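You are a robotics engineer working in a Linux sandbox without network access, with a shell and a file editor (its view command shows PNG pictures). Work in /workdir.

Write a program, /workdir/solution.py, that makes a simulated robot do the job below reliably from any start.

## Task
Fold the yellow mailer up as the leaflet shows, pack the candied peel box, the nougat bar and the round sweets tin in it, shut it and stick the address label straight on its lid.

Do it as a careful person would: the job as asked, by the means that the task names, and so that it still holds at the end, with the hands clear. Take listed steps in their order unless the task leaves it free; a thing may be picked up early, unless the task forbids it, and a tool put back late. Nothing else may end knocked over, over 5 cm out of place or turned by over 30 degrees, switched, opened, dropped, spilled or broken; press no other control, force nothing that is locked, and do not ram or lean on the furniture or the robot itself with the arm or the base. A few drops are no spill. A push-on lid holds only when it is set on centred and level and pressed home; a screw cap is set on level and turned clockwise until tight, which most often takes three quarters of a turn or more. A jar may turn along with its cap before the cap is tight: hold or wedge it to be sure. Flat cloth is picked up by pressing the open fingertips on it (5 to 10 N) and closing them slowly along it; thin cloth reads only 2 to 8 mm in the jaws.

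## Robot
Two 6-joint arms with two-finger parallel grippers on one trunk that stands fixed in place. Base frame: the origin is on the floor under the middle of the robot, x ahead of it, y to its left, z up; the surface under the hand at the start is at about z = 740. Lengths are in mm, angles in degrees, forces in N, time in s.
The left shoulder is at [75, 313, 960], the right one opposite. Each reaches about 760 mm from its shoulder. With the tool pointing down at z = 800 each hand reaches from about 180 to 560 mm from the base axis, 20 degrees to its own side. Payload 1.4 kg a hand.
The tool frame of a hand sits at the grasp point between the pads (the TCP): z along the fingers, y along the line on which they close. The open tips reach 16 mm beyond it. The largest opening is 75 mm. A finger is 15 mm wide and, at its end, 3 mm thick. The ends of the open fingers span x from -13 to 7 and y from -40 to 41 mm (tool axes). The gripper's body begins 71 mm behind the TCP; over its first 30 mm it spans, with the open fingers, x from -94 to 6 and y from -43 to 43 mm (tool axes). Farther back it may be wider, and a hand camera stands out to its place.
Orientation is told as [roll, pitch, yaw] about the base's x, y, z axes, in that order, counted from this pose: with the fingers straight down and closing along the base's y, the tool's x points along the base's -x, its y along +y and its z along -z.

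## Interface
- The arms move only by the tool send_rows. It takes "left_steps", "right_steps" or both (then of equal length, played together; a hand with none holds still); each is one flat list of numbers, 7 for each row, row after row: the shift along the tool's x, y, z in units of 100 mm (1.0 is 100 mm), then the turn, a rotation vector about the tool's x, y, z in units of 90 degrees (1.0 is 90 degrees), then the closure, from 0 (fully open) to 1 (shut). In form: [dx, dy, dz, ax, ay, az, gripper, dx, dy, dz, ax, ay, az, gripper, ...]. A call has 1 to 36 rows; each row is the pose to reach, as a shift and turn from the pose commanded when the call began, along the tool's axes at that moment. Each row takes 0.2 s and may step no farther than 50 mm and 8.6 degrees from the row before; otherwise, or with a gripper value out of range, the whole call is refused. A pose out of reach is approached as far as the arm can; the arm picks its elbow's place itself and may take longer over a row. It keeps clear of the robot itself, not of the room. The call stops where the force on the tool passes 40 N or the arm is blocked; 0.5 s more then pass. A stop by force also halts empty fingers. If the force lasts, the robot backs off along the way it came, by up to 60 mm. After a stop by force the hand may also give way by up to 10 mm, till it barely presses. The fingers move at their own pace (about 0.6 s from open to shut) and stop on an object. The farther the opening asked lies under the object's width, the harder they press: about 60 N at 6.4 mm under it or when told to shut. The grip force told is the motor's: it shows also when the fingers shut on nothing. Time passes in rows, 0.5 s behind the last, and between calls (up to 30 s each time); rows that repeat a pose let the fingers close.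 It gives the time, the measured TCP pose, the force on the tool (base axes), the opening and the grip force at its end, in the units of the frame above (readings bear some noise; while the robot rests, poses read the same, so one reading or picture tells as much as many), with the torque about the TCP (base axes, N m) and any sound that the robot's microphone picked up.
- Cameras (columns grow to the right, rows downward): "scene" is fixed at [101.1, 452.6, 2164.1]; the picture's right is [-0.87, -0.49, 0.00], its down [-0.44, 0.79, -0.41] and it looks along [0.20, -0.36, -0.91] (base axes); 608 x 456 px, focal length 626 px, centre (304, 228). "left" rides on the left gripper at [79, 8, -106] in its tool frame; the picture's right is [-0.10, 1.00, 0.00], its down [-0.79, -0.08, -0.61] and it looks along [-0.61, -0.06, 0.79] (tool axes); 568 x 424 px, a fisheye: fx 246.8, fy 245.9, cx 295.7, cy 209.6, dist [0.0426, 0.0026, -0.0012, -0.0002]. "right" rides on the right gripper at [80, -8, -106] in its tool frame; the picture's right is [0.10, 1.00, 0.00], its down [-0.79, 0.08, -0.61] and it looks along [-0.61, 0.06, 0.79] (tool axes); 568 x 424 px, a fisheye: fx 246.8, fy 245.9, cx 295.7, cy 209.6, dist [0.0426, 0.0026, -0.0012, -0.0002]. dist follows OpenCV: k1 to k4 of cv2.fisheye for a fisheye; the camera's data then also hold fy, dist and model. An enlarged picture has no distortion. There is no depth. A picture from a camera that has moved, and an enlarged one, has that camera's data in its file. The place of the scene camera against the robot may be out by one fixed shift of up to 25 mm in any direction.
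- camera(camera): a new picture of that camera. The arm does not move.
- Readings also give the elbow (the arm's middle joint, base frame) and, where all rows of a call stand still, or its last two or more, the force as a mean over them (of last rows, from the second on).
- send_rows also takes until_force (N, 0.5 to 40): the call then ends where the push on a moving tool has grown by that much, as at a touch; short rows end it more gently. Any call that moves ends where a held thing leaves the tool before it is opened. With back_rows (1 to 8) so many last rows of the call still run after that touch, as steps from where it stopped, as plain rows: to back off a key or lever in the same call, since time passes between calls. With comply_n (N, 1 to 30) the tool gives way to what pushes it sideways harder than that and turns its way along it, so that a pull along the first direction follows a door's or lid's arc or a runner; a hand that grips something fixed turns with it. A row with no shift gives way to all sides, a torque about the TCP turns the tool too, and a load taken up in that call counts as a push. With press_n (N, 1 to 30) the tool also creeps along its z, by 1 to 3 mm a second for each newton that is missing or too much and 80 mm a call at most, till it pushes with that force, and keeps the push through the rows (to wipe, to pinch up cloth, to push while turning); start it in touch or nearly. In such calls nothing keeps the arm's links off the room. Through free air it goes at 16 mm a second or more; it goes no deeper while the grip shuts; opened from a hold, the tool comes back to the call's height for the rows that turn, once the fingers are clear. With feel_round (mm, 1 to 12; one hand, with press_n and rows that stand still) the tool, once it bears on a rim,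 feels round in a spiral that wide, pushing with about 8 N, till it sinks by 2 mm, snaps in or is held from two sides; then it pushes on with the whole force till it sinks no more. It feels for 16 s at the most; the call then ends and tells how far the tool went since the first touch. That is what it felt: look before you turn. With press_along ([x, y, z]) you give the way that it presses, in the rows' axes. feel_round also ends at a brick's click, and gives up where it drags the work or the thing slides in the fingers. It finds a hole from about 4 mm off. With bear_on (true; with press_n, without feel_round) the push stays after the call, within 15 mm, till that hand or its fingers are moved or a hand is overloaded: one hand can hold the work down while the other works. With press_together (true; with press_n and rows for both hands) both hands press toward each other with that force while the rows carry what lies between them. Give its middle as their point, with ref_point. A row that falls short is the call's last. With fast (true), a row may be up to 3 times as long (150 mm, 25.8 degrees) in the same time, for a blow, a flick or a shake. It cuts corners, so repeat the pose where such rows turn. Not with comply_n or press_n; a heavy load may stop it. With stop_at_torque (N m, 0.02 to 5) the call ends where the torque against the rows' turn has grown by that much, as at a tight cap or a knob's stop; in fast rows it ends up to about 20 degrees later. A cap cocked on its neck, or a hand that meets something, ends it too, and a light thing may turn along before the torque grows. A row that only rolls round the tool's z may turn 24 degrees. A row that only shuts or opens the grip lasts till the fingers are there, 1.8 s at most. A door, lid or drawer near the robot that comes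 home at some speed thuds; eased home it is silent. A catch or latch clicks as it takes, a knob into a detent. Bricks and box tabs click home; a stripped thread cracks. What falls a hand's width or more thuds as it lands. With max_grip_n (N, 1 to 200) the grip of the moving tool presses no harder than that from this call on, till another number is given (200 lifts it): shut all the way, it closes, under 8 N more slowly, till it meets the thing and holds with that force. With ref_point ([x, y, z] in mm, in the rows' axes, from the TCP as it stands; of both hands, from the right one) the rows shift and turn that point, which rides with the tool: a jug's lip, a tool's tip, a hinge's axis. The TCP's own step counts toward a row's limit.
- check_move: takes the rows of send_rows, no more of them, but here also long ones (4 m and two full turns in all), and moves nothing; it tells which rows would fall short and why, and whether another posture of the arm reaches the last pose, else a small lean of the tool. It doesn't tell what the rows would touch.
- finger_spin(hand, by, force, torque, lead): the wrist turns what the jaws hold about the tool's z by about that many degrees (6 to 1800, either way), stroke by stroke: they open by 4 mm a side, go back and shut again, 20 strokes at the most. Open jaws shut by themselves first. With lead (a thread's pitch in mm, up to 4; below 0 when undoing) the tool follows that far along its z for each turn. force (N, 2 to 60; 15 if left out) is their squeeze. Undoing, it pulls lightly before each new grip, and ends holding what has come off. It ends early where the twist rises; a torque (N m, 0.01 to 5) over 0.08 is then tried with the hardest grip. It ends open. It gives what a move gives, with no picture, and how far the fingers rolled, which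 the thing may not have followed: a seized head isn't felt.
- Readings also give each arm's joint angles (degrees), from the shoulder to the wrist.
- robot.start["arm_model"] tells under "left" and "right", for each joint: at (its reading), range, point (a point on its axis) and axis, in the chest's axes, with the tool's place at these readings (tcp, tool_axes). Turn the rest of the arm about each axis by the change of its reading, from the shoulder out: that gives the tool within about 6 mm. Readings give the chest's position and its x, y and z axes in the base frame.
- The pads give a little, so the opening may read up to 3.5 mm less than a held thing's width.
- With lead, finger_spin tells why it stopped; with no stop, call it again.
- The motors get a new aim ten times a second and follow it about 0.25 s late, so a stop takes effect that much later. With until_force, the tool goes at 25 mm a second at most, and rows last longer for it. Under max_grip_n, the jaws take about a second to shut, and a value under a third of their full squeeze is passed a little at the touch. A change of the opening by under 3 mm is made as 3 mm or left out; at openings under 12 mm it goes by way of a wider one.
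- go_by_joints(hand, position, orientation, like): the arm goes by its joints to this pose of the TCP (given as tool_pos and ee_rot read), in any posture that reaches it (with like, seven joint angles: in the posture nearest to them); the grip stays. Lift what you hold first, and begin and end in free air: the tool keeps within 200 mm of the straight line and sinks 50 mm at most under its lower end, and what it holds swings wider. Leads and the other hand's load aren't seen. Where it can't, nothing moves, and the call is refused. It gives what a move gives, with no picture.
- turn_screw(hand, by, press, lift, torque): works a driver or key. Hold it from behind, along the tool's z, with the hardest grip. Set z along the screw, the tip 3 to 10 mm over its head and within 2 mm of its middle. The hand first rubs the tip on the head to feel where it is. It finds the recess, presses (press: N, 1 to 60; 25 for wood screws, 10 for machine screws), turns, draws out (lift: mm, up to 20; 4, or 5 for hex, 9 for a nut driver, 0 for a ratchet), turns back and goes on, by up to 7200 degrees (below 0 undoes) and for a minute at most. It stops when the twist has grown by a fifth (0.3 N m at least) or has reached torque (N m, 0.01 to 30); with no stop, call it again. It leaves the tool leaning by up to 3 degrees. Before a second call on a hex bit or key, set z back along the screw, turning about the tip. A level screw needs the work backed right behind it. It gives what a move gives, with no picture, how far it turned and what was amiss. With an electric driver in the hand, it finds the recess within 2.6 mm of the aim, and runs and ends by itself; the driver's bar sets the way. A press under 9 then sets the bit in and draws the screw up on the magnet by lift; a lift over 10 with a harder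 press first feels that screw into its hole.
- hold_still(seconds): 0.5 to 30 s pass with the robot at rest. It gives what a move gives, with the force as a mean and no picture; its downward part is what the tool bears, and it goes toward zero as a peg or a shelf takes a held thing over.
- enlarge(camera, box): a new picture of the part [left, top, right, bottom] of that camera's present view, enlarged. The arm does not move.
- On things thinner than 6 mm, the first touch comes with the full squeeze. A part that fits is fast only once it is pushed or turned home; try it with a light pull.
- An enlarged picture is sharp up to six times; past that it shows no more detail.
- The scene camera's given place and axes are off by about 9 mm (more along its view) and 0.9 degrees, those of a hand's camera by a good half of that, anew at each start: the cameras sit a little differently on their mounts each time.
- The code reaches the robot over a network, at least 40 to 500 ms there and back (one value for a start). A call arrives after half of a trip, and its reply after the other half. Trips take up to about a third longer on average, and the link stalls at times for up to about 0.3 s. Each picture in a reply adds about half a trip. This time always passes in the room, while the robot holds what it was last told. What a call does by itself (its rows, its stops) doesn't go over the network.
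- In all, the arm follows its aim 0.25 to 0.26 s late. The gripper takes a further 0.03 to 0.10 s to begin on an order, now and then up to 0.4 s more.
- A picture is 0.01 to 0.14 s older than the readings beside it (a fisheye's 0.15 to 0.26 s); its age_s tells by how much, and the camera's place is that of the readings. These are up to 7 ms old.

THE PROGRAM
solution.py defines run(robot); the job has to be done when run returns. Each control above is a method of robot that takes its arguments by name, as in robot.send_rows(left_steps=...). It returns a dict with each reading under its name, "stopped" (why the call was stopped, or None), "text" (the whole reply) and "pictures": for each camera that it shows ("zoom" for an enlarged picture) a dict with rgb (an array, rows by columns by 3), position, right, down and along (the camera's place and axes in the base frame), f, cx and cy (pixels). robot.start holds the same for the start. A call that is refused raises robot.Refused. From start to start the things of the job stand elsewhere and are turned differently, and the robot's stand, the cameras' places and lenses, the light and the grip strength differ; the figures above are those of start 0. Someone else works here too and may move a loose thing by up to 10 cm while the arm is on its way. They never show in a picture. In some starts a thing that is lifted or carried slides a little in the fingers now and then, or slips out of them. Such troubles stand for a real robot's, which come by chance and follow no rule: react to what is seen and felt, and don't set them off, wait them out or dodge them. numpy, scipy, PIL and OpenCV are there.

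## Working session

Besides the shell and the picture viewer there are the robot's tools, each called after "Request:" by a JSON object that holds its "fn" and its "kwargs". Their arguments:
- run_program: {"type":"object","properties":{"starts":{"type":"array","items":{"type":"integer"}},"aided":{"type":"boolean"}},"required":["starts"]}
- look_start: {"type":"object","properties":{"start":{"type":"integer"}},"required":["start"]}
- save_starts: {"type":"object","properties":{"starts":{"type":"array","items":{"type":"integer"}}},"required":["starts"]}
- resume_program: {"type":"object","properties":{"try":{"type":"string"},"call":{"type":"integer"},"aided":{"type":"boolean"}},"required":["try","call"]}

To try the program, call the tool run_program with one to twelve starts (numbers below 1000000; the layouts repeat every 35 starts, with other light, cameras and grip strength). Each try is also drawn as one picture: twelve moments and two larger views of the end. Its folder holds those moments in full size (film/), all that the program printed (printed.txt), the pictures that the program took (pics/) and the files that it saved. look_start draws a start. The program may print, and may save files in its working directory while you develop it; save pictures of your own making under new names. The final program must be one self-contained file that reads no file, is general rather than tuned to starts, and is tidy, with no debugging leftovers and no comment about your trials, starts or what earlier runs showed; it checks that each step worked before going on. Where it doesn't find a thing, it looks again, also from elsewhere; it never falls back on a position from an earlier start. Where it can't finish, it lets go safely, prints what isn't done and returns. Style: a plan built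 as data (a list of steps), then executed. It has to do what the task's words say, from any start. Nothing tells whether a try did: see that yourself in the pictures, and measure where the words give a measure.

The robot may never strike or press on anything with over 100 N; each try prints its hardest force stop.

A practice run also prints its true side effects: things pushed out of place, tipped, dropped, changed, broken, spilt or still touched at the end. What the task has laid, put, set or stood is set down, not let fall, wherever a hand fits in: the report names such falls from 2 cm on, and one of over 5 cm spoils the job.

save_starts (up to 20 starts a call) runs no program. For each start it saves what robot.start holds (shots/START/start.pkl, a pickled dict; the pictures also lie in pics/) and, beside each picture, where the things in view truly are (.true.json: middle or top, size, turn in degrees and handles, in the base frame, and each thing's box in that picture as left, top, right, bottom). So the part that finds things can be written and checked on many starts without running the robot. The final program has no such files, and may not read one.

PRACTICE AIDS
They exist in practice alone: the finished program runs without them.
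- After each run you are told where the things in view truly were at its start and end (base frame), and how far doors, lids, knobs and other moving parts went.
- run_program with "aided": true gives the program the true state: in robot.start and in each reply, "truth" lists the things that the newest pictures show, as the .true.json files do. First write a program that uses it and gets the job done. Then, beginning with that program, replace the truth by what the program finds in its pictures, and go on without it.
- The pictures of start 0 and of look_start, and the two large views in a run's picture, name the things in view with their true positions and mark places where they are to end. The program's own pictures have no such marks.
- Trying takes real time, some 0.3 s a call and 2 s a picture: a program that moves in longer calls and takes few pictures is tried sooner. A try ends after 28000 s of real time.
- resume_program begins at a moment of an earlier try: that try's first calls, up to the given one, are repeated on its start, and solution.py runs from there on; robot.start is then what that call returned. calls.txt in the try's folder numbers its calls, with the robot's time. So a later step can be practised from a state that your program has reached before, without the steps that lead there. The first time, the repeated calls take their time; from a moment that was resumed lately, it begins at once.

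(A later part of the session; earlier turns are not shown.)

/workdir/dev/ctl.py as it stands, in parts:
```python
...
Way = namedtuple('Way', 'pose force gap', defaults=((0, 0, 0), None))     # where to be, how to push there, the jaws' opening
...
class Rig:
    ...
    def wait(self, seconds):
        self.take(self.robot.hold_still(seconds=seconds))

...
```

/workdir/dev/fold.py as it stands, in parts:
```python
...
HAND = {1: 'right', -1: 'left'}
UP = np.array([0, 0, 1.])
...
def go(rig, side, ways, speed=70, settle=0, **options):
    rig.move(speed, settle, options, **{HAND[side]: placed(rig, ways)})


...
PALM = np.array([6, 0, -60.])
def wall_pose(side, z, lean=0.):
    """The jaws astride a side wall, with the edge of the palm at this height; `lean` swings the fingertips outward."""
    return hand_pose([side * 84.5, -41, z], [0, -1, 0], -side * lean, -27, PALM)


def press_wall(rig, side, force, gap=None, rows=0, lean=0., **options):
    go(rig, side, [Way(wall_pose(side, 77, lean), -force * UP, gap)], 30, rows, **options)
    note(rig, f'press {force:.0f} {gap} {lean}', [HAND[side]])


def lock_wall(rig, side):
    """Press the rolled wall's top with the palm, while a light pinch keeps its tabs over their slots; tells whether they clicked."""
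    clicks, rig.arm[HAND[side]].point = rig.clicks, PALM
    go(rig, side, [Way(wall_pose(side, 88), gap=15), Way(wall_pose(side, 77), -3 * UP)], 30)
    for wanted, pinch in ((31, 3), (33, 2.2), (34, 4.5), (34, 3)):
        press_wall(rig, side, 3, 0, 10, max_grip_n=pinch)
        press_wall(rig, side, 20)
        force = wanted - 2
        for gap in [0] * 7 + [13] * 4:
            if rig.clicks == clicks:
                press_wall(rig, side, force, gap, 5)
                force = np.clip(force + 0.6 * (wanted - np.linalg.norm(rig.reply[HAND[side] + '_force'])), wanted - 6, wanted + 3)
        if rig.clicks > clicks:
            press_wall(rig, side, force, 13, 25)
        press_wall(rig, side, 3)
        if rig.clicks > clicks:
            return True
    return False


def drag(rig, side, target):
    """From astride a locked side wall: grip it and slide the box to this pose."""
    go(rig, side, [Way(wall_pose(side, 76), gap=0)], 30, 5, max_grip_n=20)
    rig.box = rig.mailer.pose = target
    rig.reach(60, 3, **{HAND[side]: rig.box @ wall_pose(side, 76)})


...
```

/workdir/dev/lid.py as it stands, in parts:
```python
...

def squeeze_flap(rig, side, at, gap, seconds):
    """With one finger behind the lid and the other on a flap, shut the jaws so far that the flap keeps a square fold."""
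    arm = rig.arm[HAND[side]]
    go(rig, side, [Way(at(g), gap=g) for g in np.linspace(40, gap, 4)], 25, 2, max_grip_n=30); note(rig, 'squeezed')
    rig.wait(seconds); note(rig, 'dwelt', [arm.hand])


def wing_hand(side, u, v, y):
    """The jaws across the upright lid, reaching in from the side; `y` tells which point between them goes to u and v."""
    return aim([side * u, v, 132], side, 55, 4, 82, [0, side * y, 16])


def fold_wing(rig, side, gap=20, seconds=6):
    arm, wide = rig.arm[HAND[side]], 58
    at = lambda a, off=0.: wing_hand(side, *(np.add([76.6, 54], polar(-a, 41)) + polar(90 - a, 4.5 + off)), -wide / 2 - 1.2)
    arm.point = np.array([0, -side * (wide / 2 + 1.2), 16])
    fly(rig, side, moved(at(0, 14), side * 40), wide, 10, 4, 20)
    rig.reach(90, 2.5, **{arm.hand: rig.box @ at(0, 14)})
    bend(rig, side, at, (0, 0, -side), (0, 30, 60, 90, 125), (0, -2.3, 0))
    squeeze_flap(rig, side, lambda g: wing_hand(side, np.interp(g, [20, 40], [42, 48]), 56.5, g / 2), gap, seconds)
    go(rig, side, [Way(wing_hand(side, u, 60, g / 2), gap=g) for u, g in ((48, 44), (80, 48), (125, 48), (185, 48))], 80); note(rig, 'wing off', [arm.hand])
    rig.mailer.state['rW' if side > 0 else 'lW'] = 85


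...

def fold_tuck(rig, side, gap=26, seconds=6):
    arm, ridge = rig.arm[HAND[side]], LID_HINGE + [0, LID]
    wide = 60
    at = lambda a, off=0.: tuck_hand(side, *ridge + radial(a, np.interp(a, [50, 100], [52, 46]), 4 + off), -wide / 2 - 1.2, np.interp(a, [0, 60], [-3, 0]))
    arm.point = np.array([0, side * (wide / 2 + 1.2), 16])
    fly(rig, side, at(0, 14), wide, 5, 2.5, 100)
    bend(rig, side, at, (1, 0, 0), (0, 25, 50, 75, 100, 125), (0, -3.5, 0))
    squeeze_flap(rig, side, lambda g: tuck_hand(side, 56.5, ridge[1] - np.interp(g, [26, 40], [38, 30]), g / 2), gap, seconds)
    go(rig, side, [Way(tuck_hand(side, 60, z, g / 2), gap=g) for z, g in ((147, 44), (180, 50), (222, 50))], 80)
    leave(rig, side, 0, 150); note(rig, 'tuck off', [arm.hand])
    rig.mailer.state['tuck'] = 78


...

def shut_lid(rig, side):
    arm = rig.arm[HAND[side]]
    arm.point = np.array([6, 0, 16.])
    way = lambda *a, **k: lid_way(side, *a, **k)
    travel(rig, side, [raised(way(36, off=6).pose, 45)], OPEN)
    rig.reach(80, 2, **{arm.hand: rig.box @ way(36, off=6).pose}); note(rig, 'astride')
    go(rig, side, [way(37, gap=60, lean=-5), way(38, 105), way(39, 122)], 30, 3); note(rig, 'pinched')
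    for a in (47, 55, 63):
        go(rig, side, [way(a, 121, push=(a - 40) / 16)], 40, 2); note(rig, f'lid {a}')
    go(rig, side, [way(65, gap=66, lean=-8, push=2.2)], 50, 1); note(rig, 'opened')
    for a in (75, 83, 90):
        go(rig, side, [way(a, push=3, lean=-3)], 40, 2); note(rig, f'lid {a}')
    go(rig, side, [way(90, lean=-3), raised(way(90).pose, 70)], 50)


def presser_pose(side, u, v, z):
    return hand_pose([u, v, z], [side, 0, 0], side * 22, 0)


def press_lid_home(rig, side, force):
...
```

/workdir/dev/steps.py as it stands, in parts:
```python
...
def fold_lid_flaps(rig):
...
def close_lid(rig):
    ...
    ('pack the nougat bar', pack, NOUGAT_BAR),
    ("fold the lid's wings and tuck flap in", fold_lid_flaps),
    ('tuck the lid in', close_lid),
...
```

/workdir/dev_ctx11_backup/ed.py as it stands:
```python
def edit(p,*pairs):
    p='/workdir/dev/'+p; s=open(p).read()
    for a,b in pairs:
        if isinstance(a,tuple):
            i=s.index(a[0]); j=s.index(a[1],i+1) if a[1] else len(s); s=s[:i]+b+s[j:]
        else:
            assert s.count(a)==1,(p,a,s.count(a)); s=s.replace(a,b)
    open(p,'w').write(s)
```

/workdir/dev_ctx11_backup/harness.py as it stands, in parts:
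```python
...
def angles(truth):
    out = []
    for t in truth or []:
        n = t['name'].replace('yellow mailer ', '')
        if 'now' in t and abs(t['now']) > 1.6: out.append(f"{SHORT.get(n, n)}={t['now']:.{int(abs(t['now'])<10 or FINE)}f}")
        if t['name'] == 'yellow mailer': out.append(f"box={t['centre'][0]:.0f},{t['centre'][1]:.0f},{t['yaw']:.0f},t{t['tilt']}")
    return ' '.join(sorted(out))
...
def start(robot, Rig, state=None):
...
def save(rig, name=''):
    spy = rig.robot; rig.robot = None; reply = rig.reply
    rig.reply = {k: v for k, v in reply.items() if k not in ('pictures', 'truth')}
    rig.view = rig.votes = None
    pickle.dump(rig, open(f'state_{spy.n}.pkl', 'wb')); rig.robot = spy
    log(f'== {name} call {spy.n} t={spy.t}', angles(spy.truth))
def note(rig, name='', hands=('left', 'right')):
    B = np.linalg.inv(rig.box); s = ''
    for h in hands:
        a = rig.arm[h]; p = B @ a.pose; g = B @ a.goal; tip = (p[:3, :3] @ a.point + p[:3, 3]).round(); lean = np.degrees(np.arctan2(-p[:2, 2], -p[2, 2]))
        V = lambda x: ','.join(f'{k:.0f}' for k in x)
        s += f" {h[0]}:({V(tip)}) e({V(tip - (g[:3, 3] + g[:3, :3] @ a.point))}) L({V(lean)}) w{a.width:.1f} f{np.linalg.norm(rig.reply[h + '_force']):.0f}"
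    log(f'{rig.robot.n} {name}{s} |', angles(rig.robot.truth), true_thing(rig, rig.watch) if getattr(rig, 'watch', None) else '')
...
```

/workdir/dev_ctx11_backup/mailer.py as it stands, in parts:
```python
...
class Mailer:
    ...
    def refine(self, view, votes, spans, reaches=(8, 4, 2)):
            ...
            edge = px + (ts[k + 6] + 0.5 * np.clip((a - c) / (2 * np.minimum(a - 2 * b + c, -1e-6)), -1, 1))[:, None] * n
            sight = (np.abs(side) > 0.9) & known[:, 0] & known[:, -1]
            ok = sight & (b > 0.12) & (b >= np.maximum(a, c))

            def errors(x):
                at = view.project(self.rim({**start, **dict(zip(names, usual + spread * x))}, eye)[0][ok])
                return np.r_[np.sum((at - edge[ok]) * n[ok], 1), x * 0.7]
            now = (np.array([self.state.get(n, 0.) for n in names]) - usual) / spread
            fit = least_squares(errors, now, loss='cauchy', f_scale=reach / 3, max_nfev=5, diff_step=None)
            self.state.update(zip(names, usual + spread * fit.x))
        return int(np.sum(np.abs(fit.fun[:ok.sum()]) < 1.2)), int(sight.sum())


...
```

```bash
cd /workdir; cp -r dev dev_ctx12_backup; cat dev/ed.py; cat > /tmp/e1.py <<'EOF'
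import sys; sys.path.insert(0,'/workdir/dev')
from ed import edit
edit('mailer.py',("fit = least_squares(errors, now, loss='cauchy', f_scale=reach / 3, max_nfev=5, diff_step=None)\n            self.state.update(zip(names, usual + spread * fit.x))",
 "fit = least_squares(lambda x: errors(x.clip(-1.4, 1.4)), now.clip(-1.3, 1.3), loss='cauchy', f_scale=reach / 3, max_nfev=5)\n            self.state.update(zip(names, usual + spread * fit.x.clip(-1.4, 1.4)))"))
edit('fold.py',(("def lock_wall(rig, side):","def drag(rig, side, target):"),'''def lock_wall(rig, side):
    """Press the rolled wall's top with the palm, while the jaws guide its tabs over their slots; tells whether they clicked."""
    clicks, arm = rig.clicks, rig.arm[HAND[side]]
    arm.point = PALM
    go(rig, side, [Way(wall_pose(side, 88), gap=15), Way(wall_pose(side, 77), -3 * UP)], 30)
    for wanted, play in ((31, 0.8), (33, 0.4), (34, 1.2), (34, 0.7)):
        press_wall(rig, side, 3, 0, 8, max_grip_n=20)
        tight = arm.width
        press_wall(rig, side, 3, 14, 1)
        press_wall(rig, side, 3, tight + play, 4)
        press_wall(rig, side, 20)
        force = wanted - 2
        for gap in [tight + play] * 4 + [13, 13, tight, tight, 13, 13, 0, 0, 13, 13]:
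            if rig.clicks == clicks:
                press_wall(rig, side, force, gap, 5)
                force = np.clip(force + 0.6 * (wanted - np.linalg.norm(rig.reply[arm.hand + '_force'])), wanted - 6, wanted + 3)
        if rig.clicks > clicks:
            press_wall(rig, side, force, 13, 25)
        press_wall(rig, side, 3)
        if rig.clicks > clicks:
            return True
    return False


'''))
EOF
python3 /tmp/e1.py; grep -n "def drag" -B4 -A2 dev/fold.py; cat dev/label.py
```

```text
def edit(p,*pairs):
    p='/workdir/dev/'+p; s=open(p).read()
    for a,b in pairs:
        if isinstance(a,tuple):
            i=s.index(a[0]); j=s.index(a[1],i+1) if a[1] else len(s); s=s[:i]+b+s[j:]
        else:
            assert s.count(a)==1,(p,a,s.count(a)); s=s.replace(a,b)
    open(p,'w').write(s)
327-            return True
328-    return False
329-
330-
331:def drag(rig, side, target):
332-    """From astride a locked side wall: grip it and slide the box to this pose."""
333-    go(rig, side, [Way(wall_pose(side, 76), gap=0)], 30, 5, max_grip_n=20)
from goods import *

FEEDER = np.array([(-60, -16, -75), (60, 102, -1)])       # its corners, from the label
LABEL_PLACE = flat_pose(20, 2.7, 0, 75.7)                 # on the shut mailer
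Grip = namedtuple('Grip', 'side turn camera taking laying')    # how the jaws lie on the label, and their pitch for taking and laying it


def label_way(grip, pitch, v, z, gap=0):
    """The jaws astride the label's near end, with the tip of the lower finger's pad at this place."""
    R = rot([1, 0, 0], -pitch) @ rot([0, 0, 1], grip.turn)
    return Way(tool_pose([0, v, z] + R @ [0, 0, gap / 2], R @ [0, 1, 0], R @ [grip.camera, 0, 0]), gap=gap)


def taking_ways(grip, pitch):
    """Look, get the lower pad under the overhanging end, bend the end up till it lies on the pad, shut, lift."""
    c, s = polar(pitch, 1)
    wide = max(30, (10 * s + 7) / c)
    at = lambda bent, off: (-20 - polar(bent, 20)[0] + 10 * c + off * s, polar(bent, 20)[1] - 10 * s + off * c)
    under = at(0, -6)
    return [label_way(grip, pitch, *place) for place in [
        (-56, 14, wide), (-48, under[1], wide), (*under, wide), (*at(0, 1), wide), (*at(pitch / 3, 1), wide), (*at(pitch * 2 / 3, 1), wide * 2 / 3),
        (*at(pitch, 0), 14), at(pitch, 0), (-20, 35), (-20, 90)]]


def laying_ways(grip, pitch, free=70.):
    """Hover, touch the far end down and sink, leaving the label a little slack; then open and draw the fingers out."""
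    reach, rise = polar(pitch, free)
    sinking = [(40 - free + short * (free - reach) + slack, height * rise)
               for height, short, slack in ((1, 1, -1), (0.85, 0.69, -1), (0.69, 0.47, 0), (0.42, 0.28, 1.5))]
    v, z = sinking[-1]
    return [label_way(grip, pitch, *at) for at in [(39 - reach, rise + 16), *sinking, (v, z - 2, 14), (v - 20, z, 14), (v - 26, z + 14, 14)]]


def choose_grip(rig, label, yaws):
    """The flattest and straightest way for a hand both to take the label and to lay it, and by which of `yaws` to turn the mailer for that."""
    def flattest(grip, ways, pitches, frame, block):
        def cost(pitch):
            poses = [(frame @ way.pose, way.gap) for way in ways(grip, pitch)]
            spare = min(min(rig.arm[HAND[grip.side]].margin(T) - 11, clearance(T, gap, frame, *block) - 4) for T, gap in poses[:2] + poses[-3:])
            return max(pitch, 36 + pitch / 4) + 8 * max(-spare, 0)
        return min((cost(pitch), pitch) for pitch in pitches)
    choices = []
    for grip in (Grip(side, turn, camera, 0, 0) for side, camera in ((1, 1), (1, -1), (-1, -1)) for turn in range(-60, 61, 15)):
        taking = flattest(grip, taking_ways, range(24, 73, 6), label, FEEDER)
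        for yaw in yaws if taking[0] < 250 else ():
            place = rig.mailer.pose @ flat_pose(0, yaw * 0.7, yaw, 0) @ LABEL_PLACE
            laying = flattest(grip, laying_ways, range(30, 67, 6), place, ((-110, -58, -76), (70, 54, 0)))
            choices.append((taking[0] + laying[0] + grip.turn ** 2 / 100 + 15 * bool(yaw) + yaw / 10,
                            grip._replace(taking=taking[1], laying=laying[1]), yaw))
    if not choices:
        raise Trouble('no hand reaches the label')
    return min(choices)


def turn_mailer(rig, target):
    slide(rig, [between(rig.box, target, t) for t in (0.5, 1)], lambda side, off, z: aim([side * (92 + 1.5 * off), 0, 35 + 0.7 * z], side, 35, -10 - 10 * side),
          lambda side: np.array([-side * 4., 0, 0]))


def take_label(rig, grip, label):
    """Tells whether the label was where it had been seen."""
    arm, ways = rig.arm[HAND[grip.side]], taking_ways(grip, grip.taking)
    rig.box, arm.point = label, TIP
    fly(rig, grip.side, ways[0].pose, ways[0].gap, 60, 2)
    rig.wait(0.5)
    view = rig.look(arm.hand)
    rig.box, share = fit_outline(view, whiteness(view, label[:3, 3]), label, LABEL.patches[1][1], [8, 8, 5, 0, 0, 3], (12, 6, 3, 2))
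    note_thing(rig, f'hand {untwist(inv(label) @ rig.box)}', LABEL, rig.box, share)
    if share < 0.45:
        leave(rig, grip.side, 60, 0)
        return False
    rig.reach(40, 1, **{arm.hand: rig.box @ ways[1].pose})
    go(rig, grip.side, ways[2:3], 20, 2); note(rig, 'under', [arm.hand])
    go(rig, grip.side, ways[3:7], 20, 2); note(rig, 'bent', [arm.hand])
    go(rig, grip.side, ways[7:8], 20, 6, max_grip_n=20); note(rig, 'shut', [arm.hand])
    go(rig, grip.side, ways[8:], 35); note(rig, 'lifted', [arm.hand])
    return True


def label_in_hand(rig, grip):
    """How the far end of the label that hangs over its place is shifted and turned from where it should be; None if it isn't there."""
    end = rigid(p=[0, 37, 13])
    hanging = rig.box @ end @ rigid(rot([1, 0, 0], -grip.laying - 3)) @ rigid(p=[0, -40, 0])
    view = rig.zoom(around(hanging[:2, 3], 70, hanging[2, 3]))
    pose, share = fit_outline(view, whiteness(view, hanging[:3, 3]), hanging, LABEL.patches[1][1], [6, 6, 2, 4, 1.5, 8], (14, 7, 3, 2))
    seen = inv(rig.box) @ pose @ rigid(p=[0, 40, 0])
    off = flat_pose(*seen[:2, 3], np.degrees(np.arctan2(seen[1, 0], seen[0, 0])), end[2, 3]) @ inv(end)
    note_thing(rig, f'hanging {untwist(off)}', LABEL, pose, share)
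    return off if share > 0.4 else None


def lay_label(rig, grip):
    side, ways = grip.side, laying_ways(grip, grip.laying)
    at, beside = lambda z: presser_pose(-side, 0, 22, z), presser_pose(-side, -side * 110, 45, 50)
    rig.box = rig.mailer.pose @ LABEL_PLACE
    rig.arm[HAND[-side]].point = TIP
    fly(rig, side, ways[0].pose, 0, 28, 1)
    off = label_in_hand(rig, grip)
    if off is not None:
        ways = [way._replace(pose=inv(off) @ way.pose) for way in ways]
        rig.reach(40, 1, **{HAND[side]: rig.box @ ways[0].pose})
        label_in_hand(rig, grip)
    go(rig, side, ways[1:5], 25, 3); note(rig, 'laid', [HAND[side]])
    fly(rig, -side, at(14), 0, 4, 2, 25, [beside])
    go(rig, -side, [at(0), Way(at(0), -6 * UP)], 30, 3); note(rig, 'held')
    go(rig, side, ways[5:6], 25, 3)
    go(rig, side, ways[6:], 25, 2); note(rig, 'off', [HAND[side]])
    go(rig, -side, [at(0), at(15), beside], 80)
    park(rig, -side)
    go(rig, side, [raised(ways[0].pose, 15)], 80)
    park(rig, side)


def stick_label(rig):
    label = find(rig, LABEL, 1)
    park(rig, 1)
    see_lid(rig, 90, 3)
    cost, grip, yaw = choose_grip(rig, label, (0, 15, 28))
    log('grip', cost, grip, yaw)
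    if yaw:
        turn_mailer(rig, rig.box @ flat_pose(0, yaw * 0.7, yaw, 0))
        see_lid(rig, 90, 3)
        cost, grip, yaw = choose_grip(rig, label, (0,))
        log('grip', cost, grip, yaw)
    if not take_label(rig, grip, label):
        return False
    lay_label(rig, grip)
    return True


def press_label(rig):
    see_lid(rig, 90, 3)
    place = rig.box @ LABEL_PLACE
    label, likeness = look_closely(rig, lying_on(LABEL, CARD_COLOUR), place)
    note_thing(rig, f'stuck {untwist(inv(place) @ label)}', LABEL, label, likeness)
    rig.box = label
    at = lambda v, z: presser_pose(-1, 0, v, z)
    fly(rig, -1, at(30, 14), 0, 40, 2)
    for v in (30, 10, -10, -30):
        go(rig, -1, [at(v, 14)], 50, 1)
        go(rig, -1, [at(v, 0), Way(at(v, 0), -6 * UP)], 30, 4); note(rig, f'press {v}', ['left'])
        go(rig, -1, [at(v, 0), at(v, 14)], 50)
    leave(rig, -1, 50, 60)
    park(rig, -1)
    rig.look('scene')
    return True
```

```bash
cd /workdir; cat > solution.py <<'EOF'
import sys; sys.path.insert(0,'/workdir/dev')
from steps import *
from harness import start, log
def run(robot):
    rig=start(robot,Rig,('065_start16',489))
    def A(): 
        d={t['name'].replace('yellow mailer ',''):t.get('now') for t in rig.robot.truth}
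        return f"{d['lid']}/{d['tuck flap']}"
    at = lambda z: presser_pose(-1, 0, -36, 75.7 + z)
    rig.arm['left'].point = TIP
    fly(rig, -1, at(42), 0, 30, 1.5, 60)
    go(rig, -1, [at(22), Way(at(0), -2 * UP), Way(at(0), -6 * UP)], 30, 4)
    out=[A()]
    go(rig,-1,[Way(at(-1), -2 * UP)],30,2); out.append(A())
    for z in np.arange(-1,12,1.):
        go(rig,-1,[Way(at(z), -1.5 * UP)],1.5,1); out.append(A())
    go(rig,-1,[at(40)],20,3); out.append(A())
    print('slow',*out)
    print([t for t in rig.robot.truth if t['name'].endswith(('lid','tuck flap'))])
EOF
```

```text
(no output)
```

Request:
{"fn": "resume_program", "kwargs": {"try": "065_start16", "call": 489, "aided": true}}

```text
start 16: the program ran to its end; ended at 1069 s after 20 calls; force stops 0; side effects: none; picture: runs/066_start16/film.png
truly, at the start (base frame, mm): yellow mailer middle [357.0, 28.0, 741.0], turned -124.0 degrees; candied peel box middle [391.0, 392.0, 757.0], turned -80.0 degrees; yellow mailer inside top [361.0, 25.0, 743.0], turned -124.0 degrees; nougat bar middle [469.0, 412.0, 757.0], turned -73.0 degrees; round sweets tin middle [314.0, 373.0, 757.0], turned -76.0 degrees; address label middle [276.0, -376.0, 815.0], turned -100.0 degrees; order board middle [391.0, 392.0, 744.0], turned -76.0 degrees; yellow mailer right outer wall middle [288.0, -76.0, 741.0], turned to -0.0 degrees (shut 90.0, open 0.0); yellow mailer right front ear middle [223.0, -13.0, 741.0], turned to -0.0 degrees (shut 90.0, open 0.0); yellow mailer right wall top middle [265.0, -109.0, 741.0], turned to 0.0 degrees (shut 90.0, open 0.0); yellow mailer left front ear middle [344.0, 168.0, 741.0], turned to -0.0 degrees (shut 90.0, open 0.0); yellow mailer left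 inner wall middle [471.0, 197.0, 741.0], turned to 0.0 degrees (shut 90.0, open 0.0); yellow mailer right inner wall middle [243.0, -142.0, 741.0], turned to 0.0 degrees (shut 90.0, open 0.0); yellow mailer left wall top middle [449.0, 164.0, 741.0], turned to 0.0 degrees (shut 90.0, open 0.0); yellow mailer right back ear middle [370.0, -112.0, 741.0], turned to 0.0 degrees (shut 90.0, open 0.0); yellow mailer front wall middle [282.0, 78.0, 741.0], turned to 0.0 degrees (shut 90.0, open 0.0)
truly, at the end (base frame, mm): yellow mailer middle [394.0, 16.0, 741.0], turned -90.0 degrees; candied peel box middle [386.0, 44.0, 751.0], turned 180.0 degrees; yellow mailer inside top [398.0, 16.0, 743.0], turned -90.0 degrees; nougat bar middle [395.0, 16.0, 768.0], turned -89.0 degrees; round sweets tin middle [386.0, -19.0, 751.0], turned -11.0 degrees; address label middle [276.0, -376.0, 815.0], turned -100.0 degrees; yellow mailer lid middle [395.0, 16.0, 824.0], turned to 78.3 degrees (shut 90.0, open 0.0); yellow mailer tuck flap middle [343.0, 16.0, 801.0], turned to 99.6 degrees (shut 90.0, open 0.0); yellow mailer front wall middle [339.0, 16.0, 778.0], turned to 89.3 degrees (shut 90.0, open 0.0); yellow mailer left wall top middle [394.0, 101.0, 815.0], turned to 88.0 degrees (shut 90.0, open 0.0); yellow mailer left lid wing middle [391.0, 93.0, 797.0], turned to 90.4 degrees (shut 90.0, open 0.0); yellow mailer right wall top middle [393.0, -69.0, 815.0], turned to 89.6 degrees (shut 90.0, open 0.0); yellow mailer right lid wing middle [390.0, -61.0, 797.0], turned to 89.0 degrees (shut 90.0, open 0.0); yellow mailer left front ear middle [364.0, 101.0, 777.0], turned to 89.5 degrees (shut 90.0, open 0.0); yellow mailer left inner wall middle [394.0, 97.0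, 779.0], turned to 91.4 degrees (shut 90.0, open 0.0); yellow mailer left outer wall middle [394.0, 105.0, 778.0], turned to 89.6 degrees (shut 90.0, open 0.0)
truly, parts that move: yellow mailer right outer wall turns from 90 (shut) to 0 (open) degrees: -0 at the start, -0.1 to 90.4 on the way, 89.6 at the end; yellow mailer right front ear turns from 90 (shut) to 0 (open) degrees: -0 at the start, -5.3 to 163.7 on the way, 89.5 at the end; yellow mailer right wall top turns from 90 (shut) to 0 (open) degrees: 0 at the start, -0.3 to 90.6 on the way, 89.6 at the end; yellow mailer left front ear turns from 90 (shut) to 0 (open) degrees: -0 at the start, -5.3 to 171.5 on the way, 89.5 at the end; yellow mailer left inner wall turns from 90 (shut) to 0 (open) degrees: 0 at the start, 0 to 131.6 on the way, 91.4 at the end; yellow mailer right inner wall turns from 90 (shut) to 0 (open) degrees: 0 at the start, 0 to 133 on the way, 89.8 at the end; yellow mailer left wall top turns from 90 (shut) to 0 (open) degrees: 0 at the start, -0.4 to 89.8 on the way, 88 at the end; yellow mailer right back ear turns from 90 (shut) to 0 (open) degrees: 0 at the start, -5 to 164.7 on the way, 89.5 at the end
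slow 91.5/90.2 91.5/90.2 91.5/90.2 91.5/90.2 91.5/90.2 91.5/90.2 91.5/90.2 91.5/90.2 91.1/90.2 91.1/90.2 91.0/90.2 90.8/90.2 90.3/90.2 90.3/90.2 89.5/90.2 78.3/99.6
[{'name': 'yellow mailer lid', 'centre': [395.0, 16.0, 824.0], 'moves': 'turns', 'axis': [-0.01, -1.0, 0.0], 'pivot': [446.0, 16.0, 814.0], 'now': 78.3, 'shut_open': [90.0, 0.0]}, {'name': 'yellow mailer tuck flap', 'centre': [343.0, 16.0, 801.0], 'handles': [[342.0, 16.0, 776.0]], 'moves': 'turns', 'axis': [-0.01, -1.0, 0.0], 'pivot': [344.0, 16.0, 834.0], 'now': 99.6, 'shut_open': [90.0, 0.0]}]
```

```bash
cd /workdir; cat > /tmp/e1.py <<'EOF'
import sys; sys.path.insert(0,'/workdir/dev')
from ed import edit
edit('lid.py',
(("def squeeze_flap(","def wing_hand("),'''def squeeze_flap(rig, side, at, gaps, seconds):
    """With one finger behind the lid and the other on a flap, narrow the jaws and let the fold set."""
    arm = rig.arm[HAND[side]]
    go(rig, side, [Way(at(g), gap=g) for g in np.linspace(*gaps, 4)], 25, 2, max_grip_n=30); note(rig, 'squeezed')
    rig.wait(seconds); note(rig, 'dwelt', [arm.hand])


'''),
("def fold_wing(rig, side, gap=20, seconds=6):","def fold_wing(rig, side, gap=32, seconds=6):"),
("(0, 30, 60, 90, 125), (0, -2.3, 0))","(0, 30, 60, 90, 118), (0, -2.3, 0))"),
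("56.5, g / 2), gap, seconds)","56.5, g / 2), (42, gap), seconds)"),
("def fold_tuck(rig, side, gap=26, seconds=6):","def fold_tuck(rig, side, gap=47, seconds=6, depth=22):"),
("(0, 25, 50, 75, 100, 125), (0, -3.5, 0))","(0, 25, 50, 75, 102), (0, -3.5, 0))"),
("ridge[1] - np.interp(g, [26, 40], [38, 30]), g / 2), gap, seconds)","ridge[1] - depth, g / 2), (gap + 6, gap), seconds)"),
("((147, 44), (180, 50), (222, 50))","((160, 54), (185, 54), (228, 54))"),
("def shut_lid(rig, side):","def shut_lid(rig, side, tuck=114):"),
("way(38, 105), way(39, 122)]","way(38, 102), way(39, tuck + 1)]"),
("way(a, 121, push","way(a, tuck, push"),
)
EOF
python3 /tmp/e1.py; cat > solution.py <<'EOF'
import sys; sys.path.insert(0,'/workdir/dev')
from steps import *
from harness import start, log, save
import harness
def run(robot):
    harness.FINE=True
    rig=start(robot,Rig,('065_start16',379))
    def A(n): 
        d={t['name'].replace('yellow mailer ',''):t.get('now') for t in rig.robot.truth}
        print(n,*[d.get(k) for k in ('lid','tuck flap','left lid wing','right lid wing')],end=' | ')
    fold_lid_flaps(rig); rig.wait(.5); A('flaps'); rig.done=17; save(rig,'16')
    close_lid(rig); rig.wait(.5); A('closed'); rig.done=18; save(rig,'17')
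    for f in (5,15):
        press_lid_home(rig,-1,f); rig.wait(2); A(f)
EOF
python3 dev/dryall.py 16 17 16 | tail -5
```

```text
room 290.19719305734014 -314.1331639765966 634.4625500045736
16 604 241s 
```

Request:
{"fn": "resume_program", "kwargs": {"try": "065_start16", "call": 379, "aided": true}}

```text
start 16: the program crashed; ended at 968 s after 79 calls; force stops 0; side effects: parcel lid is still touched; picture: runs/067_start16/film.png
truly, at the start (base frame, mm): yellow mailer middle [357.0, 28.0, 741.0], turned -124.0 degrees; candied peel box middle [391.0, 392.0, 757.0], turned -80.0 degrees; yellow mailer inside top [361.0, 25.0, 743.0], turned -124.0 degrees; nougat bar middle [469.0, 412.0, 757.0], turned -73.0 degrees; round sweets tin middle [314.0, 373.0, 757.0], turned -76.0 degrees; address label middle [276.0, -376.0, 815.0], turned -100.0 degrees; order board middle [391.0, 392.0, 744.0], turned -76.0 degrees; yellow mailer right outer wall middle [288.0, -76.0, 741.0], turned to -0.0 degrees (shut 90.0, open 0.0); yellow mailer right front ear middle [223.0, -13.0, 741.0], turned to -0.0 degrees (shut 90.0, open 0.0); yellow mailer right wall top middle [265.0, -109.0, 741.0], turned to 0.0 degrees (shut 90.0, open 0.0); yellow mailer left front ear middle [344.0, 168.0, 741.0], turned to -0.0 degrees (shut 90.0, open 0.0); yellow mailer left inner wall middle [471.0, 197.0, 741.0], turned to 0.0 degrees (shut 90.0, open 0.0); yellow mailer right inner wall middle [243.0, -142.0, 741.0], turned to 0.0 degrees (shut 90.0, open 0.0); yellow mailer left wall top middle [449.0, 164.0, 741.0], turned to 0.0 degrees (shut 90.0, open 0.0); yellow mailer right back ear middle [370.0, -112.0, 741.0], turned to 0.0 degrees (shut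 90.0, open 0.0); yellow mailer front wall middle [282.0, 78.0, 741.0], turned to 0.0 degrees (shut 90.0, open 0.0)
truly, at the end (base frame, mm): yellow mailer middle [385.0, 14.0, 743.0], turned -83.0 degrees; candied peel box middle [371.0, 43.0, 753.0], turned -172.0 degrees; yellow mailer inside top [389.0, 15.0, 744.0], turned -83.0 degrees; nougat bar middle [384.0, 16.0, 770.0], turned -81.0 degrees; round sweets tin middle [380.0, -20.0, 753.0], turned -3.0 degrees; yellow mailer tuck flap middle [408.0, 17.0, 927.0], turned to 74.0 degrees (shut 90.0, open 0.0); yellow mailer right front ear middle [367.0, -74.0, 778.0], turned to 89.7 degrees (shut 90.0, open 0.0); yellow mailer right outer wall middle [397.0, -73.0, 779.0], turned to 89.6 degrees (shut 90.0, open 0.0); yellow mailer lid middle [441.0, 21.0, 867.0], turned to 3.9 degrees (shut 90.0, open 0.0); yellow mailer right inner wall middle [396.0, -66.0, 779.0], turned to 86.4 degrees (shut 90.0, open 0.0); yellow mailer right wall top middle [397.0, -70.0, 815.0], turned to 93.0 degrees (shut 90.0, open 0.0); yellow mailer right lid wing middle [425.0, -65.0, 866.0], turned to 74.8 degrees (shut 90.0, open 0.0); yellow mailer right back ear middle [427.0, -66.0, 778.0], turned to 89.7 degrees (shut 90.0, open 0.0); yellow mailer left lid wing middle [404.0, 99.0, 866.0], turned to 80.3 degrees (shut 90.0, open 0.0); yellow mailer front wall middle [332.0, 8.0, 780.0], turned to 89.6 degrees (shut 90.0, open 0.0); yellow mailer left wall top middle [376.0, 99.0, 816.0], turned to 88.1 degrees (shut 90.0, open 0.0)
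truly, parts that move: yellow mailer right outer wall turns from 90 (shut) to 0 (open) degrees: -0 at the start, -0.1 to 90.4 on the way, 89.6 at the end; yellow mailer right front ear turns from 90 (shut) to 0 (open) degrees: -0 at the start, -5.3 to 163.7 on the way, 89.7 at the end; yellow mailer right wall top turns from 90 (shut) to 0 (open) degrees: 0 at the start, -0.3 to 95.1 on the way, 93 at the end; yellow mailer left front ear turns from 90 (shut) to 0 (open) degrees: -0 at the start, -5.3 to 171.5 on the way, 89.5 at the end; yellow mailer left inner wall turns from 90 (shut) to 0 (open) degrees: 0 at the start, 0 to 131.6 on the way, 91.3 at the end; yellow mailer right inner wall turns from 90 (shut) to 0 (open) degrees: 0 at the start, 0 to 133 on the way, 86.4 at the end; yellow mailer left wall top turns from 90 (shut) to 0 (open) degrees: 0 at the start, -0.4 to 89.8 on the way, 88.1 at the end; yellow mailer right back ear turns from 90 (shut) to 0 (open) degrees: 0 at the start, -5 to 164.7 on the way, 89.7 at the end
flaps None None 80.4 None | Traceback (most recent call last):
  File "<frozen runpy>", line 203, in _run_module_as_main
  File "<frozen runpy>", line 88, in _run_code
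  File "solution.py", line 12, in run
    close_lid(rig); rig.wait(.5); A('closed'); rig.done=18; save(rig,'17')
    ~~~~~~~~~^^^^^
  File "/workdir/dev/steps.py", line 141, in close_lid
    shut_lid(rig, -1)
    ~~~~~~~~^^^^^^^^^
  File "/workdir/dev/lid.py", line 129, in shut_lid
    rig.reach(80, 2, **{arm.hand: rig.box @ way(36, off=6).pose}); note(rig, 'astride')
    ~~~~~~~~~^^^^^^^^^^^^^^^^^^^^^^^^^^^^^^^^^^^^^^^^^^^^^^^^^^^^
  File "/workdir/dev/ctl.py", line 236, in reach
    raise Trouble('a hand met something in its way')
ctl.Trouble: a hand met something in its way
```

```bash
cd /workdir; sed -e 's/[lr][fb]e=[0-9.]* *//g' -e 's/[lr][IOT]=[0-9.]* //g' -e 's/[BF]=[0-9.]* //g' -e 's/ flap//' runs/067_start16/log.txt | grep -v "bend [2-9]" | cut -c1-190
```

```text
392 bend 102 F 5.1 r:(-5,15,167) e(5,7,-4) L(39,-2) w60.0 f5 | box=394,14,-92,t0 lW=1.9 lid=2.4 tuck=115.1 
393 squeezed l:(-60,56,141) e(-0,2,1) L(-66,-1) w2.4 f3 r:(-4,3,151) e(6,1,-4) L(39,0) w45.6 f4 | box=395,14,-91,t0 tuck=126.0 
394 dwelt r:(-4,3,151) e(6,1,-4) L(39,0) w45.6 f4 | box=395,14,-91,t0 tuck=125.8 
396 tuck off r:(141,6,225) e(1,4,-3) L(40,-1) w53.7 f3 | box=396,14,-91,t0 tuck=74.1 
405 bend 118 F 2.3 r:(60,18,139) e(-1,2,7) L(56,5) w56.8 f3 | box=397,16,-90,t0 rW=116.7 tuck=74.1 
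406 squeezed l:(-62,57,141) e(-2,3,1) L(-66,-1) w2.4 f3 r:(55,13,132) e(3,2,5) L(55,5) w32.2 f4 | box=397,16,-91,t0 rW=129.5 tuck=74.1 
407 dwelt r:(55,13,132) e(3,2,5) L(55,5) w32.2 f4 | box=397,16,-91,t0 rW=129.7 tuck=74.1 
408 wing off r:(192,11,133) e(-1,4,7) L(56,4) w46.8 f3 | box=397,16,-91,t0 rW=76.0 tuck=74.1 
424 bend 118 F 2.3 l:(-59,16,136) e(2,0,4) L(-55,6) w57.8 f2 | box=396,16,-90,t0 lW=119.5 lid=-1.7 tuck=74.1 
425 squeezed l:(-55,10,131) e(-3,-1,4) L(-55,5) w30.4 f3 r:(13,-50,39) e(-5,4,3) L(26,-0) w2.3 f12 | box=396,16,-90,t0 lW=136.9 lid=3.5 tuck=73.9 
426 dwelt l:(-54,10,131) e(-2,-1,4) L(-55,5) w30.4 f2 | box=396,16,-90,t0 lW=137.0 lid=3.5 tuck=73.9 
427 wing off l:(-191,9,131) e(2,2,5) L(-56,4) w46.8 f4 | box=396,16,-90,t0 lW=80.4 
432 SEE 0.59 x=393 y=15 yaw=-92 lid=0 tuck=135 lW=85 rW=78 | box=396,16,-90,t0 lW=80.4 
== 16 call 433 t=925.4 box=396,16,-90,t0 lW=80.4 
455 tipped l:(-5,18,149) e(-10,36,31) L(-31,-17) w0.0 f19 r:(82,-8,77) e(-3,-3,0) L(38,1) w0.0 f22 | box=381,21,-80,t0 lW=81.2 lid=18.0 rW=74.9 tuck=73.8 
456 off l:(6,22,179) e(1,6,-0) L(-31,-9) w0.0 f2 r:(82,-8,77) e(-3,-3,0) L(38,1) w0.0 f22 | box=381,21,-80,t0 lW=80.4 lid=8.9 rW=74.8 tuck=73.6 
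   miss 458 {'left': array([-24.,   9., -36.])}
```

View /workdir/runs/067_start16/film.png

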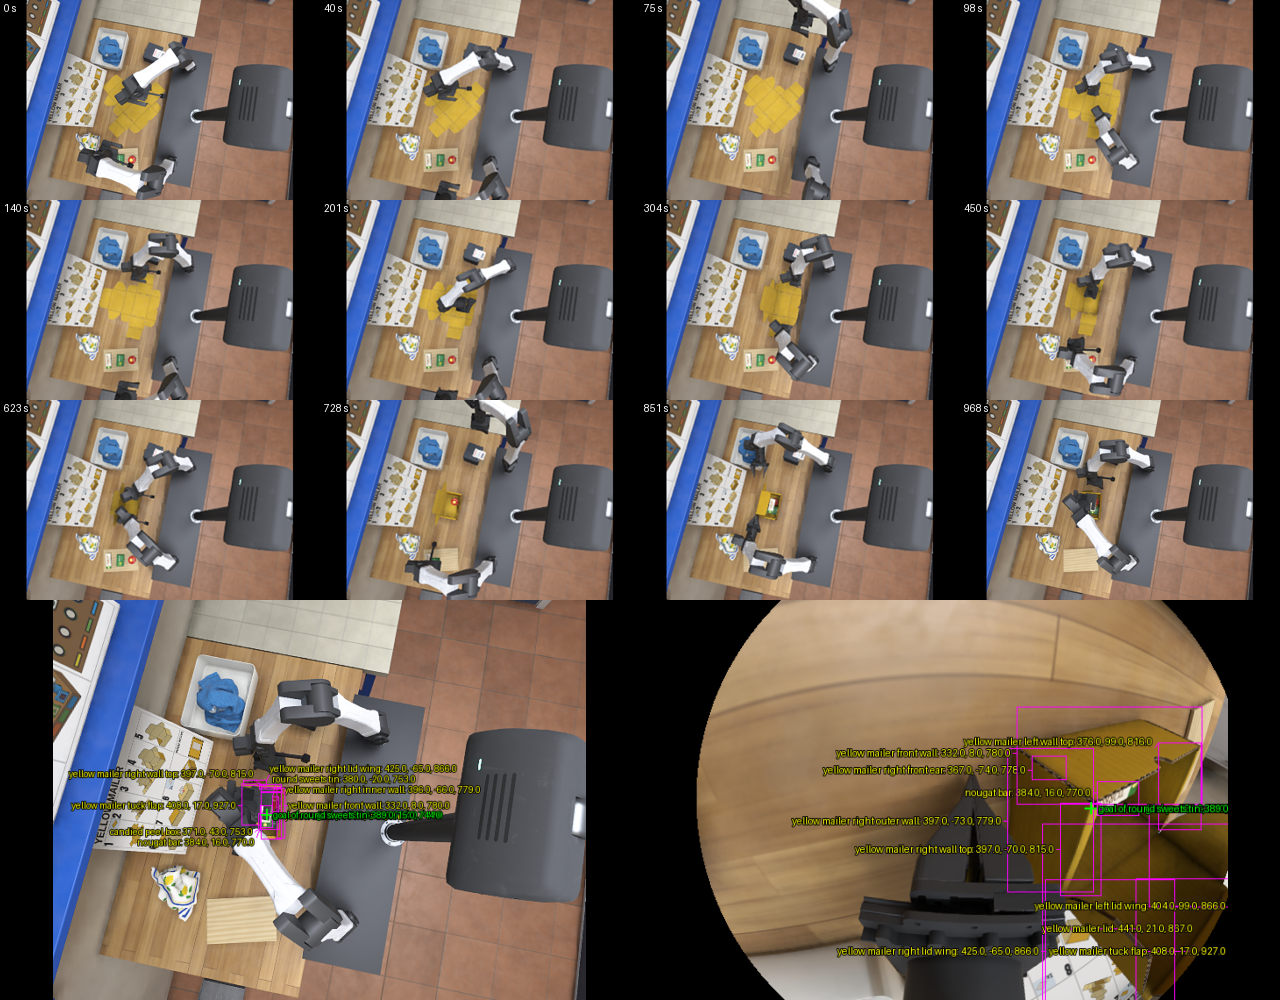

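```bash
cd /workdir; cat > /tmp/e1.py <<'EOF'
import sys; sys.path.insert(0,'/workdir/dev')
from ed import edit
edit('lid.py',
("def fold_wing(rig, side, gap=32, seconds=6):","def fold_wing(rig, side, gap=20, seconds=6):"),
("(0, 30, 60, 90, 118), (0, -2.3, 0))","(0, 30, 60, 90, 125), (0, -2.3, 0))"),
("(42, gap), seconds)","(40, gap), seconds)"),
)
EOF
python3 /tmp/e1.py; sed -i 's/rig.wait(.5); A/rig.look("scene"); A/g' solution.py
```

```text
(no output)
```

Request:
{"fn": "resume_program", "kwargs": {"try": "065_start16", "call": 379, "aided": true}}

```text
start 16: the program ran to its end; ended at 1043 s after 104 calls; force stops 0; side effects: none; picture: runs/068_start16/film.png
truly, at the start (base frame, mm): yellow mailer middle [357.0, 28.0, 741.0], turned -124.0 degrees; candied peel box middle [391.0, 392.0, 757.0], turned -80.0 degrees; yellow mailer inside top [361.0, 25.0, 743.0], turned -124.0 degrees; nougat bar middle [469.0, 412.0, 757.0], turned -73.0 degrees; round sweets tin middle [314.0, 373.0, 757.0], turned -76.0 degrees; address label middle [276.0, -376.0, 815.0], turned -100.0 degrees; order board middle [391.0, 392.0, 744.0], turned -76.0 degrees; yellow mailer right outer wall middle [288.0, -76.0, 741.0], turned to -0.0 degrees (shut 90.0, open 0.0); yellow mailer right front ear middle [223.0, -13.0, 741.0], turned to -0.0 degrees (shut 90.0, open 0.0); yellow mailer right wall top middle [265.0, -109.0, 741.0], turned to 0.0 degrees (shut 90.0, open 0.0); yellow mailer left front ear middle [344.0, 168.0, 741.0], turned to -0.0 degrees (shut 90.0, open 0.0); yellow mailer left inner wall middle [471.0, 197.0, 741.0], turned to 0.0 degrees (shut 90.0, open 0.0); yellow mailer right inner wall middle [243.0, -142.0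, 741.0], turned to 0.0 degrees (shut 90.0, open 0.0); yellow mailer left wall top middle [449.0, 164.0, 741.0], turned to 0.0 degrees (shut 90.0, open 0.0); yellow mailer right back ear middle [370.0, -112.0, 741.0], turned to 0.0 degrees (shut 90.0, open 0.0); yellow mailer front wall middle [282.0, 78.0, 741.0], turned to 0.0 degrees (shut 90.0, open 0.0)
truly, at the end (base frame, mm): yellow mailer middle [396.0, 19.0, 741.0], turned -90.0 degrees; nougat bar middle [395.0, 19.0, 768.0], turned -90.0 degrees; address label middle [276.0, -376.0, 815.0], turned -100.0 degrees; yellow mailer lid middle [396.0, 19.0, 812.0], turned to 91.5 degrees (shut 90.0, open 0.0); yellow mailer front wall middle [341.0, 19.0, 778.0], turned to 89.3 degrees (shut 90.0, open 0.0); yellow mailer tuck flap middle [344.0, 19.0, 777.0], turned to 88.2 degrees (shut 90.0, open 0.0); yellow mailer left wall top middle [396.0, 104.0, 815.0], turned to 88.0 degrees (shut 90.0, open 0.0); yellow mailer right wall top middle [395.0, -67.0, 815.0], turned to 89.6 degrees (shut 90.0, open 0.0); yellow mailer left lid wing middle [398.0, 95.0, 785.0], turned to 91.1 degrees (shut 90.0, open 0.0); yellow mailer left front ear middle [366.0, 104.0, 777.0], turned to 89.5 degrees (shut 90.0, open 0.0); yellow mailer left inner wall middle [396.0, 100.0, 779.0], turned to 91.4 degrees (shut 90.0, open 0.0); yellow mailer right lid wing middle [397.0, -59.0, 785.0], turned to 89.2 degrees (shut 90.0, open 0.0); yellow mailer left outer wall middle [396.0, 107.0, 778.0], turned to 89.6 degrees (shut 90.0, open 0.0); yellow mailer back wall middle [449.0, 18.0, 778.0], turned to 91.0 degrees (shut 90.0, open 0.0); yellow mailer right front ear middle [365.0, -66.0, 777.0], turned to 89.5 degrees (shut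 90.0, open 0.0); yellow mailer right inner wall middle [395.0, -63.0, 779.0], turned to 89.8 degrees (shut 90.0, open 0.0)
truly, parts that move: yellow mailer right outer wall turns from 90 (shut) to 0 (open) degrees: -0 at the start, -0 to 89.6 on the way, 89.6 at the end; yellow mailer right front ear turns from 90 (shut) to 0 (open) degrees: -0 at the start, -0 to 89.5 on the way, 89.5 at the end; yellow mailer right wall top turns from 90 (shut) to 0 (open) degrees: 0 at the start, 0 to 89.8 on the way, 89.6 at the end; yellow mailer left front ear turns from 90 (shut) to 0 (open) degrees: -0 at the start, -0 to 89.5 on the way, 89.5 at the end; yellow mailer left inner wall turns from 90 (shut) to 0 (open) degrees: 0 at the start, 0 to 91.4 on the way, 91.4 at the end; yellow mailer right inner wall turns from 90 (shut) to 0 (open) degrees: 0 at the start, 0 to 89.8 on the way, 89.8 at the end; yellow mailer left wall top turns from 90 (shut) to 0 (open) degrees: 0 at the start, 0 to 88.3 on the way, 88 at the end; yellow mailer right back ear turns from 90 (shut) to 0 (open) degrees: 0 at the start, 0 to 0 on the way, 0 at the end
flaps None None 91.2 None | closed None None None None | 5 91.5 88.2 91.1 89.2 | 15 91.5 88.2 91.1 89.2 |
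```

```bash
cd /workdir; cat > ll.sh <<'EOF'
# lid-stage log: sh ll.sh <folder> [from]
sed -n "/${2:-.}/,\$p" runs/$1/log.txt | sed -e 's/[lr][fb]e=[0-9.]* *//g' -e 's/[lr][IOT]=[0-9.]* //g' -e 's/[BF]=[0-9.]* //g' -e 's/ flap//' | grep -v "bend [2-9]" | cut -c1-${W:-170}
EOF
sh ll.sh 068_start16 "== 16"
```

```text
== 16 call 435 t=926.9 box=396,19,-91,t0 lW=91.2
449 tipped l:(3,-17,114) e(-2,1,-4) L(-29,-8) w0.0 f5 r:(83,-6,79) e(-2,-1,2) L(39,1) w0.0 f23 | box=396,19,-90,t0 lW=91.1 lid=61.8 rW=88.7 tuck=71.7 
450 off l:(7,19,176) e(2,3,-3) L(-30,-8) w0.0 f1 r:(83,-6,79) e(-2,-1,2) L(39,1) w0.0 f23 | box=396,19,-90,t0 lW=91.1 lid=34.3 rW=88.0 tuck=71.7 
453 astride l:(6,-19,137) e(1,-0,2) L(-30,0) w74.8 f2 r:(83,-6,79) e(-2,-1,2) L(39,1) w0.0 f23 | box=396,19,-90,t0 lW=91.1 lid=36.1 rW=88.2 tuck=79.1 
454 pinched l:(4,-16,121) e(-1,-8,-5) L(-29,-8) w39.5 f3 r:(83,-6,79) e(-2,-1,2) L(39,1) w0.0 f23 | box=396,19,-90,t0 lW=91.1 lid=47.8 rW=88.5 tuck=111.8 
455 lid 47 l:(4,-22,111) e(-1,-7,-6) L(-29,-16) w39.5 f3 r:(83,-6,79) e(-2,-1,2) L(39,1) w0.0 f22 | box=396,19,-90,t0 lW=91.1 lid=55.4 rW=88.6 tuck=110.6 
456 lid 55 l:(4,-27,99) e(-1,-7,-8) L(-29,-24) w39.6 f2 r:(83,-6,79) e(-2,-1,2) L(39,1) w0.0 f22 | box=396,19,-90,t0 lW=91.1 lid=63.8 rW=88.8 tuck=110.6 
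457 lid 63 l:(3,-30,87) e(-2,-6,-9) L(-29,-32) w39.7 f5 r:(83,-6,79) e(-2,-1,2) L(39,1) w0.0 f23 | box=396,19,-90,t0 lW=91.1 lid=71.8 rW=88.9 tuck=109.2 
458 opened l:(3,-37,97) e(-2,5,-4) L(-29,-10) w66.5 f2 r:(83,-6,79) e(-2,-1,2) L(39,1) w0.0 f24 | box=396,19,-90,t0 lW=91.1 lid=65.7 rW=88.8 tuck=105.8 
459 lid 75 l:(3,-44,88) e(-2,7,-4) L(-29,-5) w75.0 f3 r:(83,-6,79) e(-2,-1,2) L(39,1) w0.0 f23 | box=396,19,-90,t0 lW=91.1 lid=75.1 rW=89.0 tuck=101.8 
460 lid 83 l:(3,-47,79) e(-2,6,-3) L(-29,-4) w75.0 f5 r:(83,-6,79) e(-2,-1,2) L(39,1) w0.0 f23 | box=396,19,-90,t0 lW=91.1 lid=83.4 rW=89.1 tuck=95.9 
461 lid 90 l:(3,-48,71) e(-2,5,-3) L(-29,-4) w75.0 f6 r:(83,-6,79) e(-2,-1,2) L(39,1) w0.0 f22 | box=396,19,-90,t0 lW=91.1 lid=91.5 rW=89.2 tuck=88.2 
465 SEE 0.65 x=392 y=16 yaw=-92 lid=136 | box=396,19,-90,t0 
lid 0.72 92 -1.6 1.6 0.4
== 17 call 467 t=985.5 box=396,19,-90,t0 
474 pressed l:(-2,-41,75) e(-2,-2,-1) L(-21,1) w0.0 f7 | box=396,19,-90,t0 lW=91.1 lid=91.5 rW=89.2 tuck=88.1 
481 pressed l:(-3,-39,75) e(-3,-0,-1) L(-21,0) w0.0 f18 | box=396,19,-90,t0 lW=91.1 lid=91.5 rW=89.2 tuck=88.1 
```

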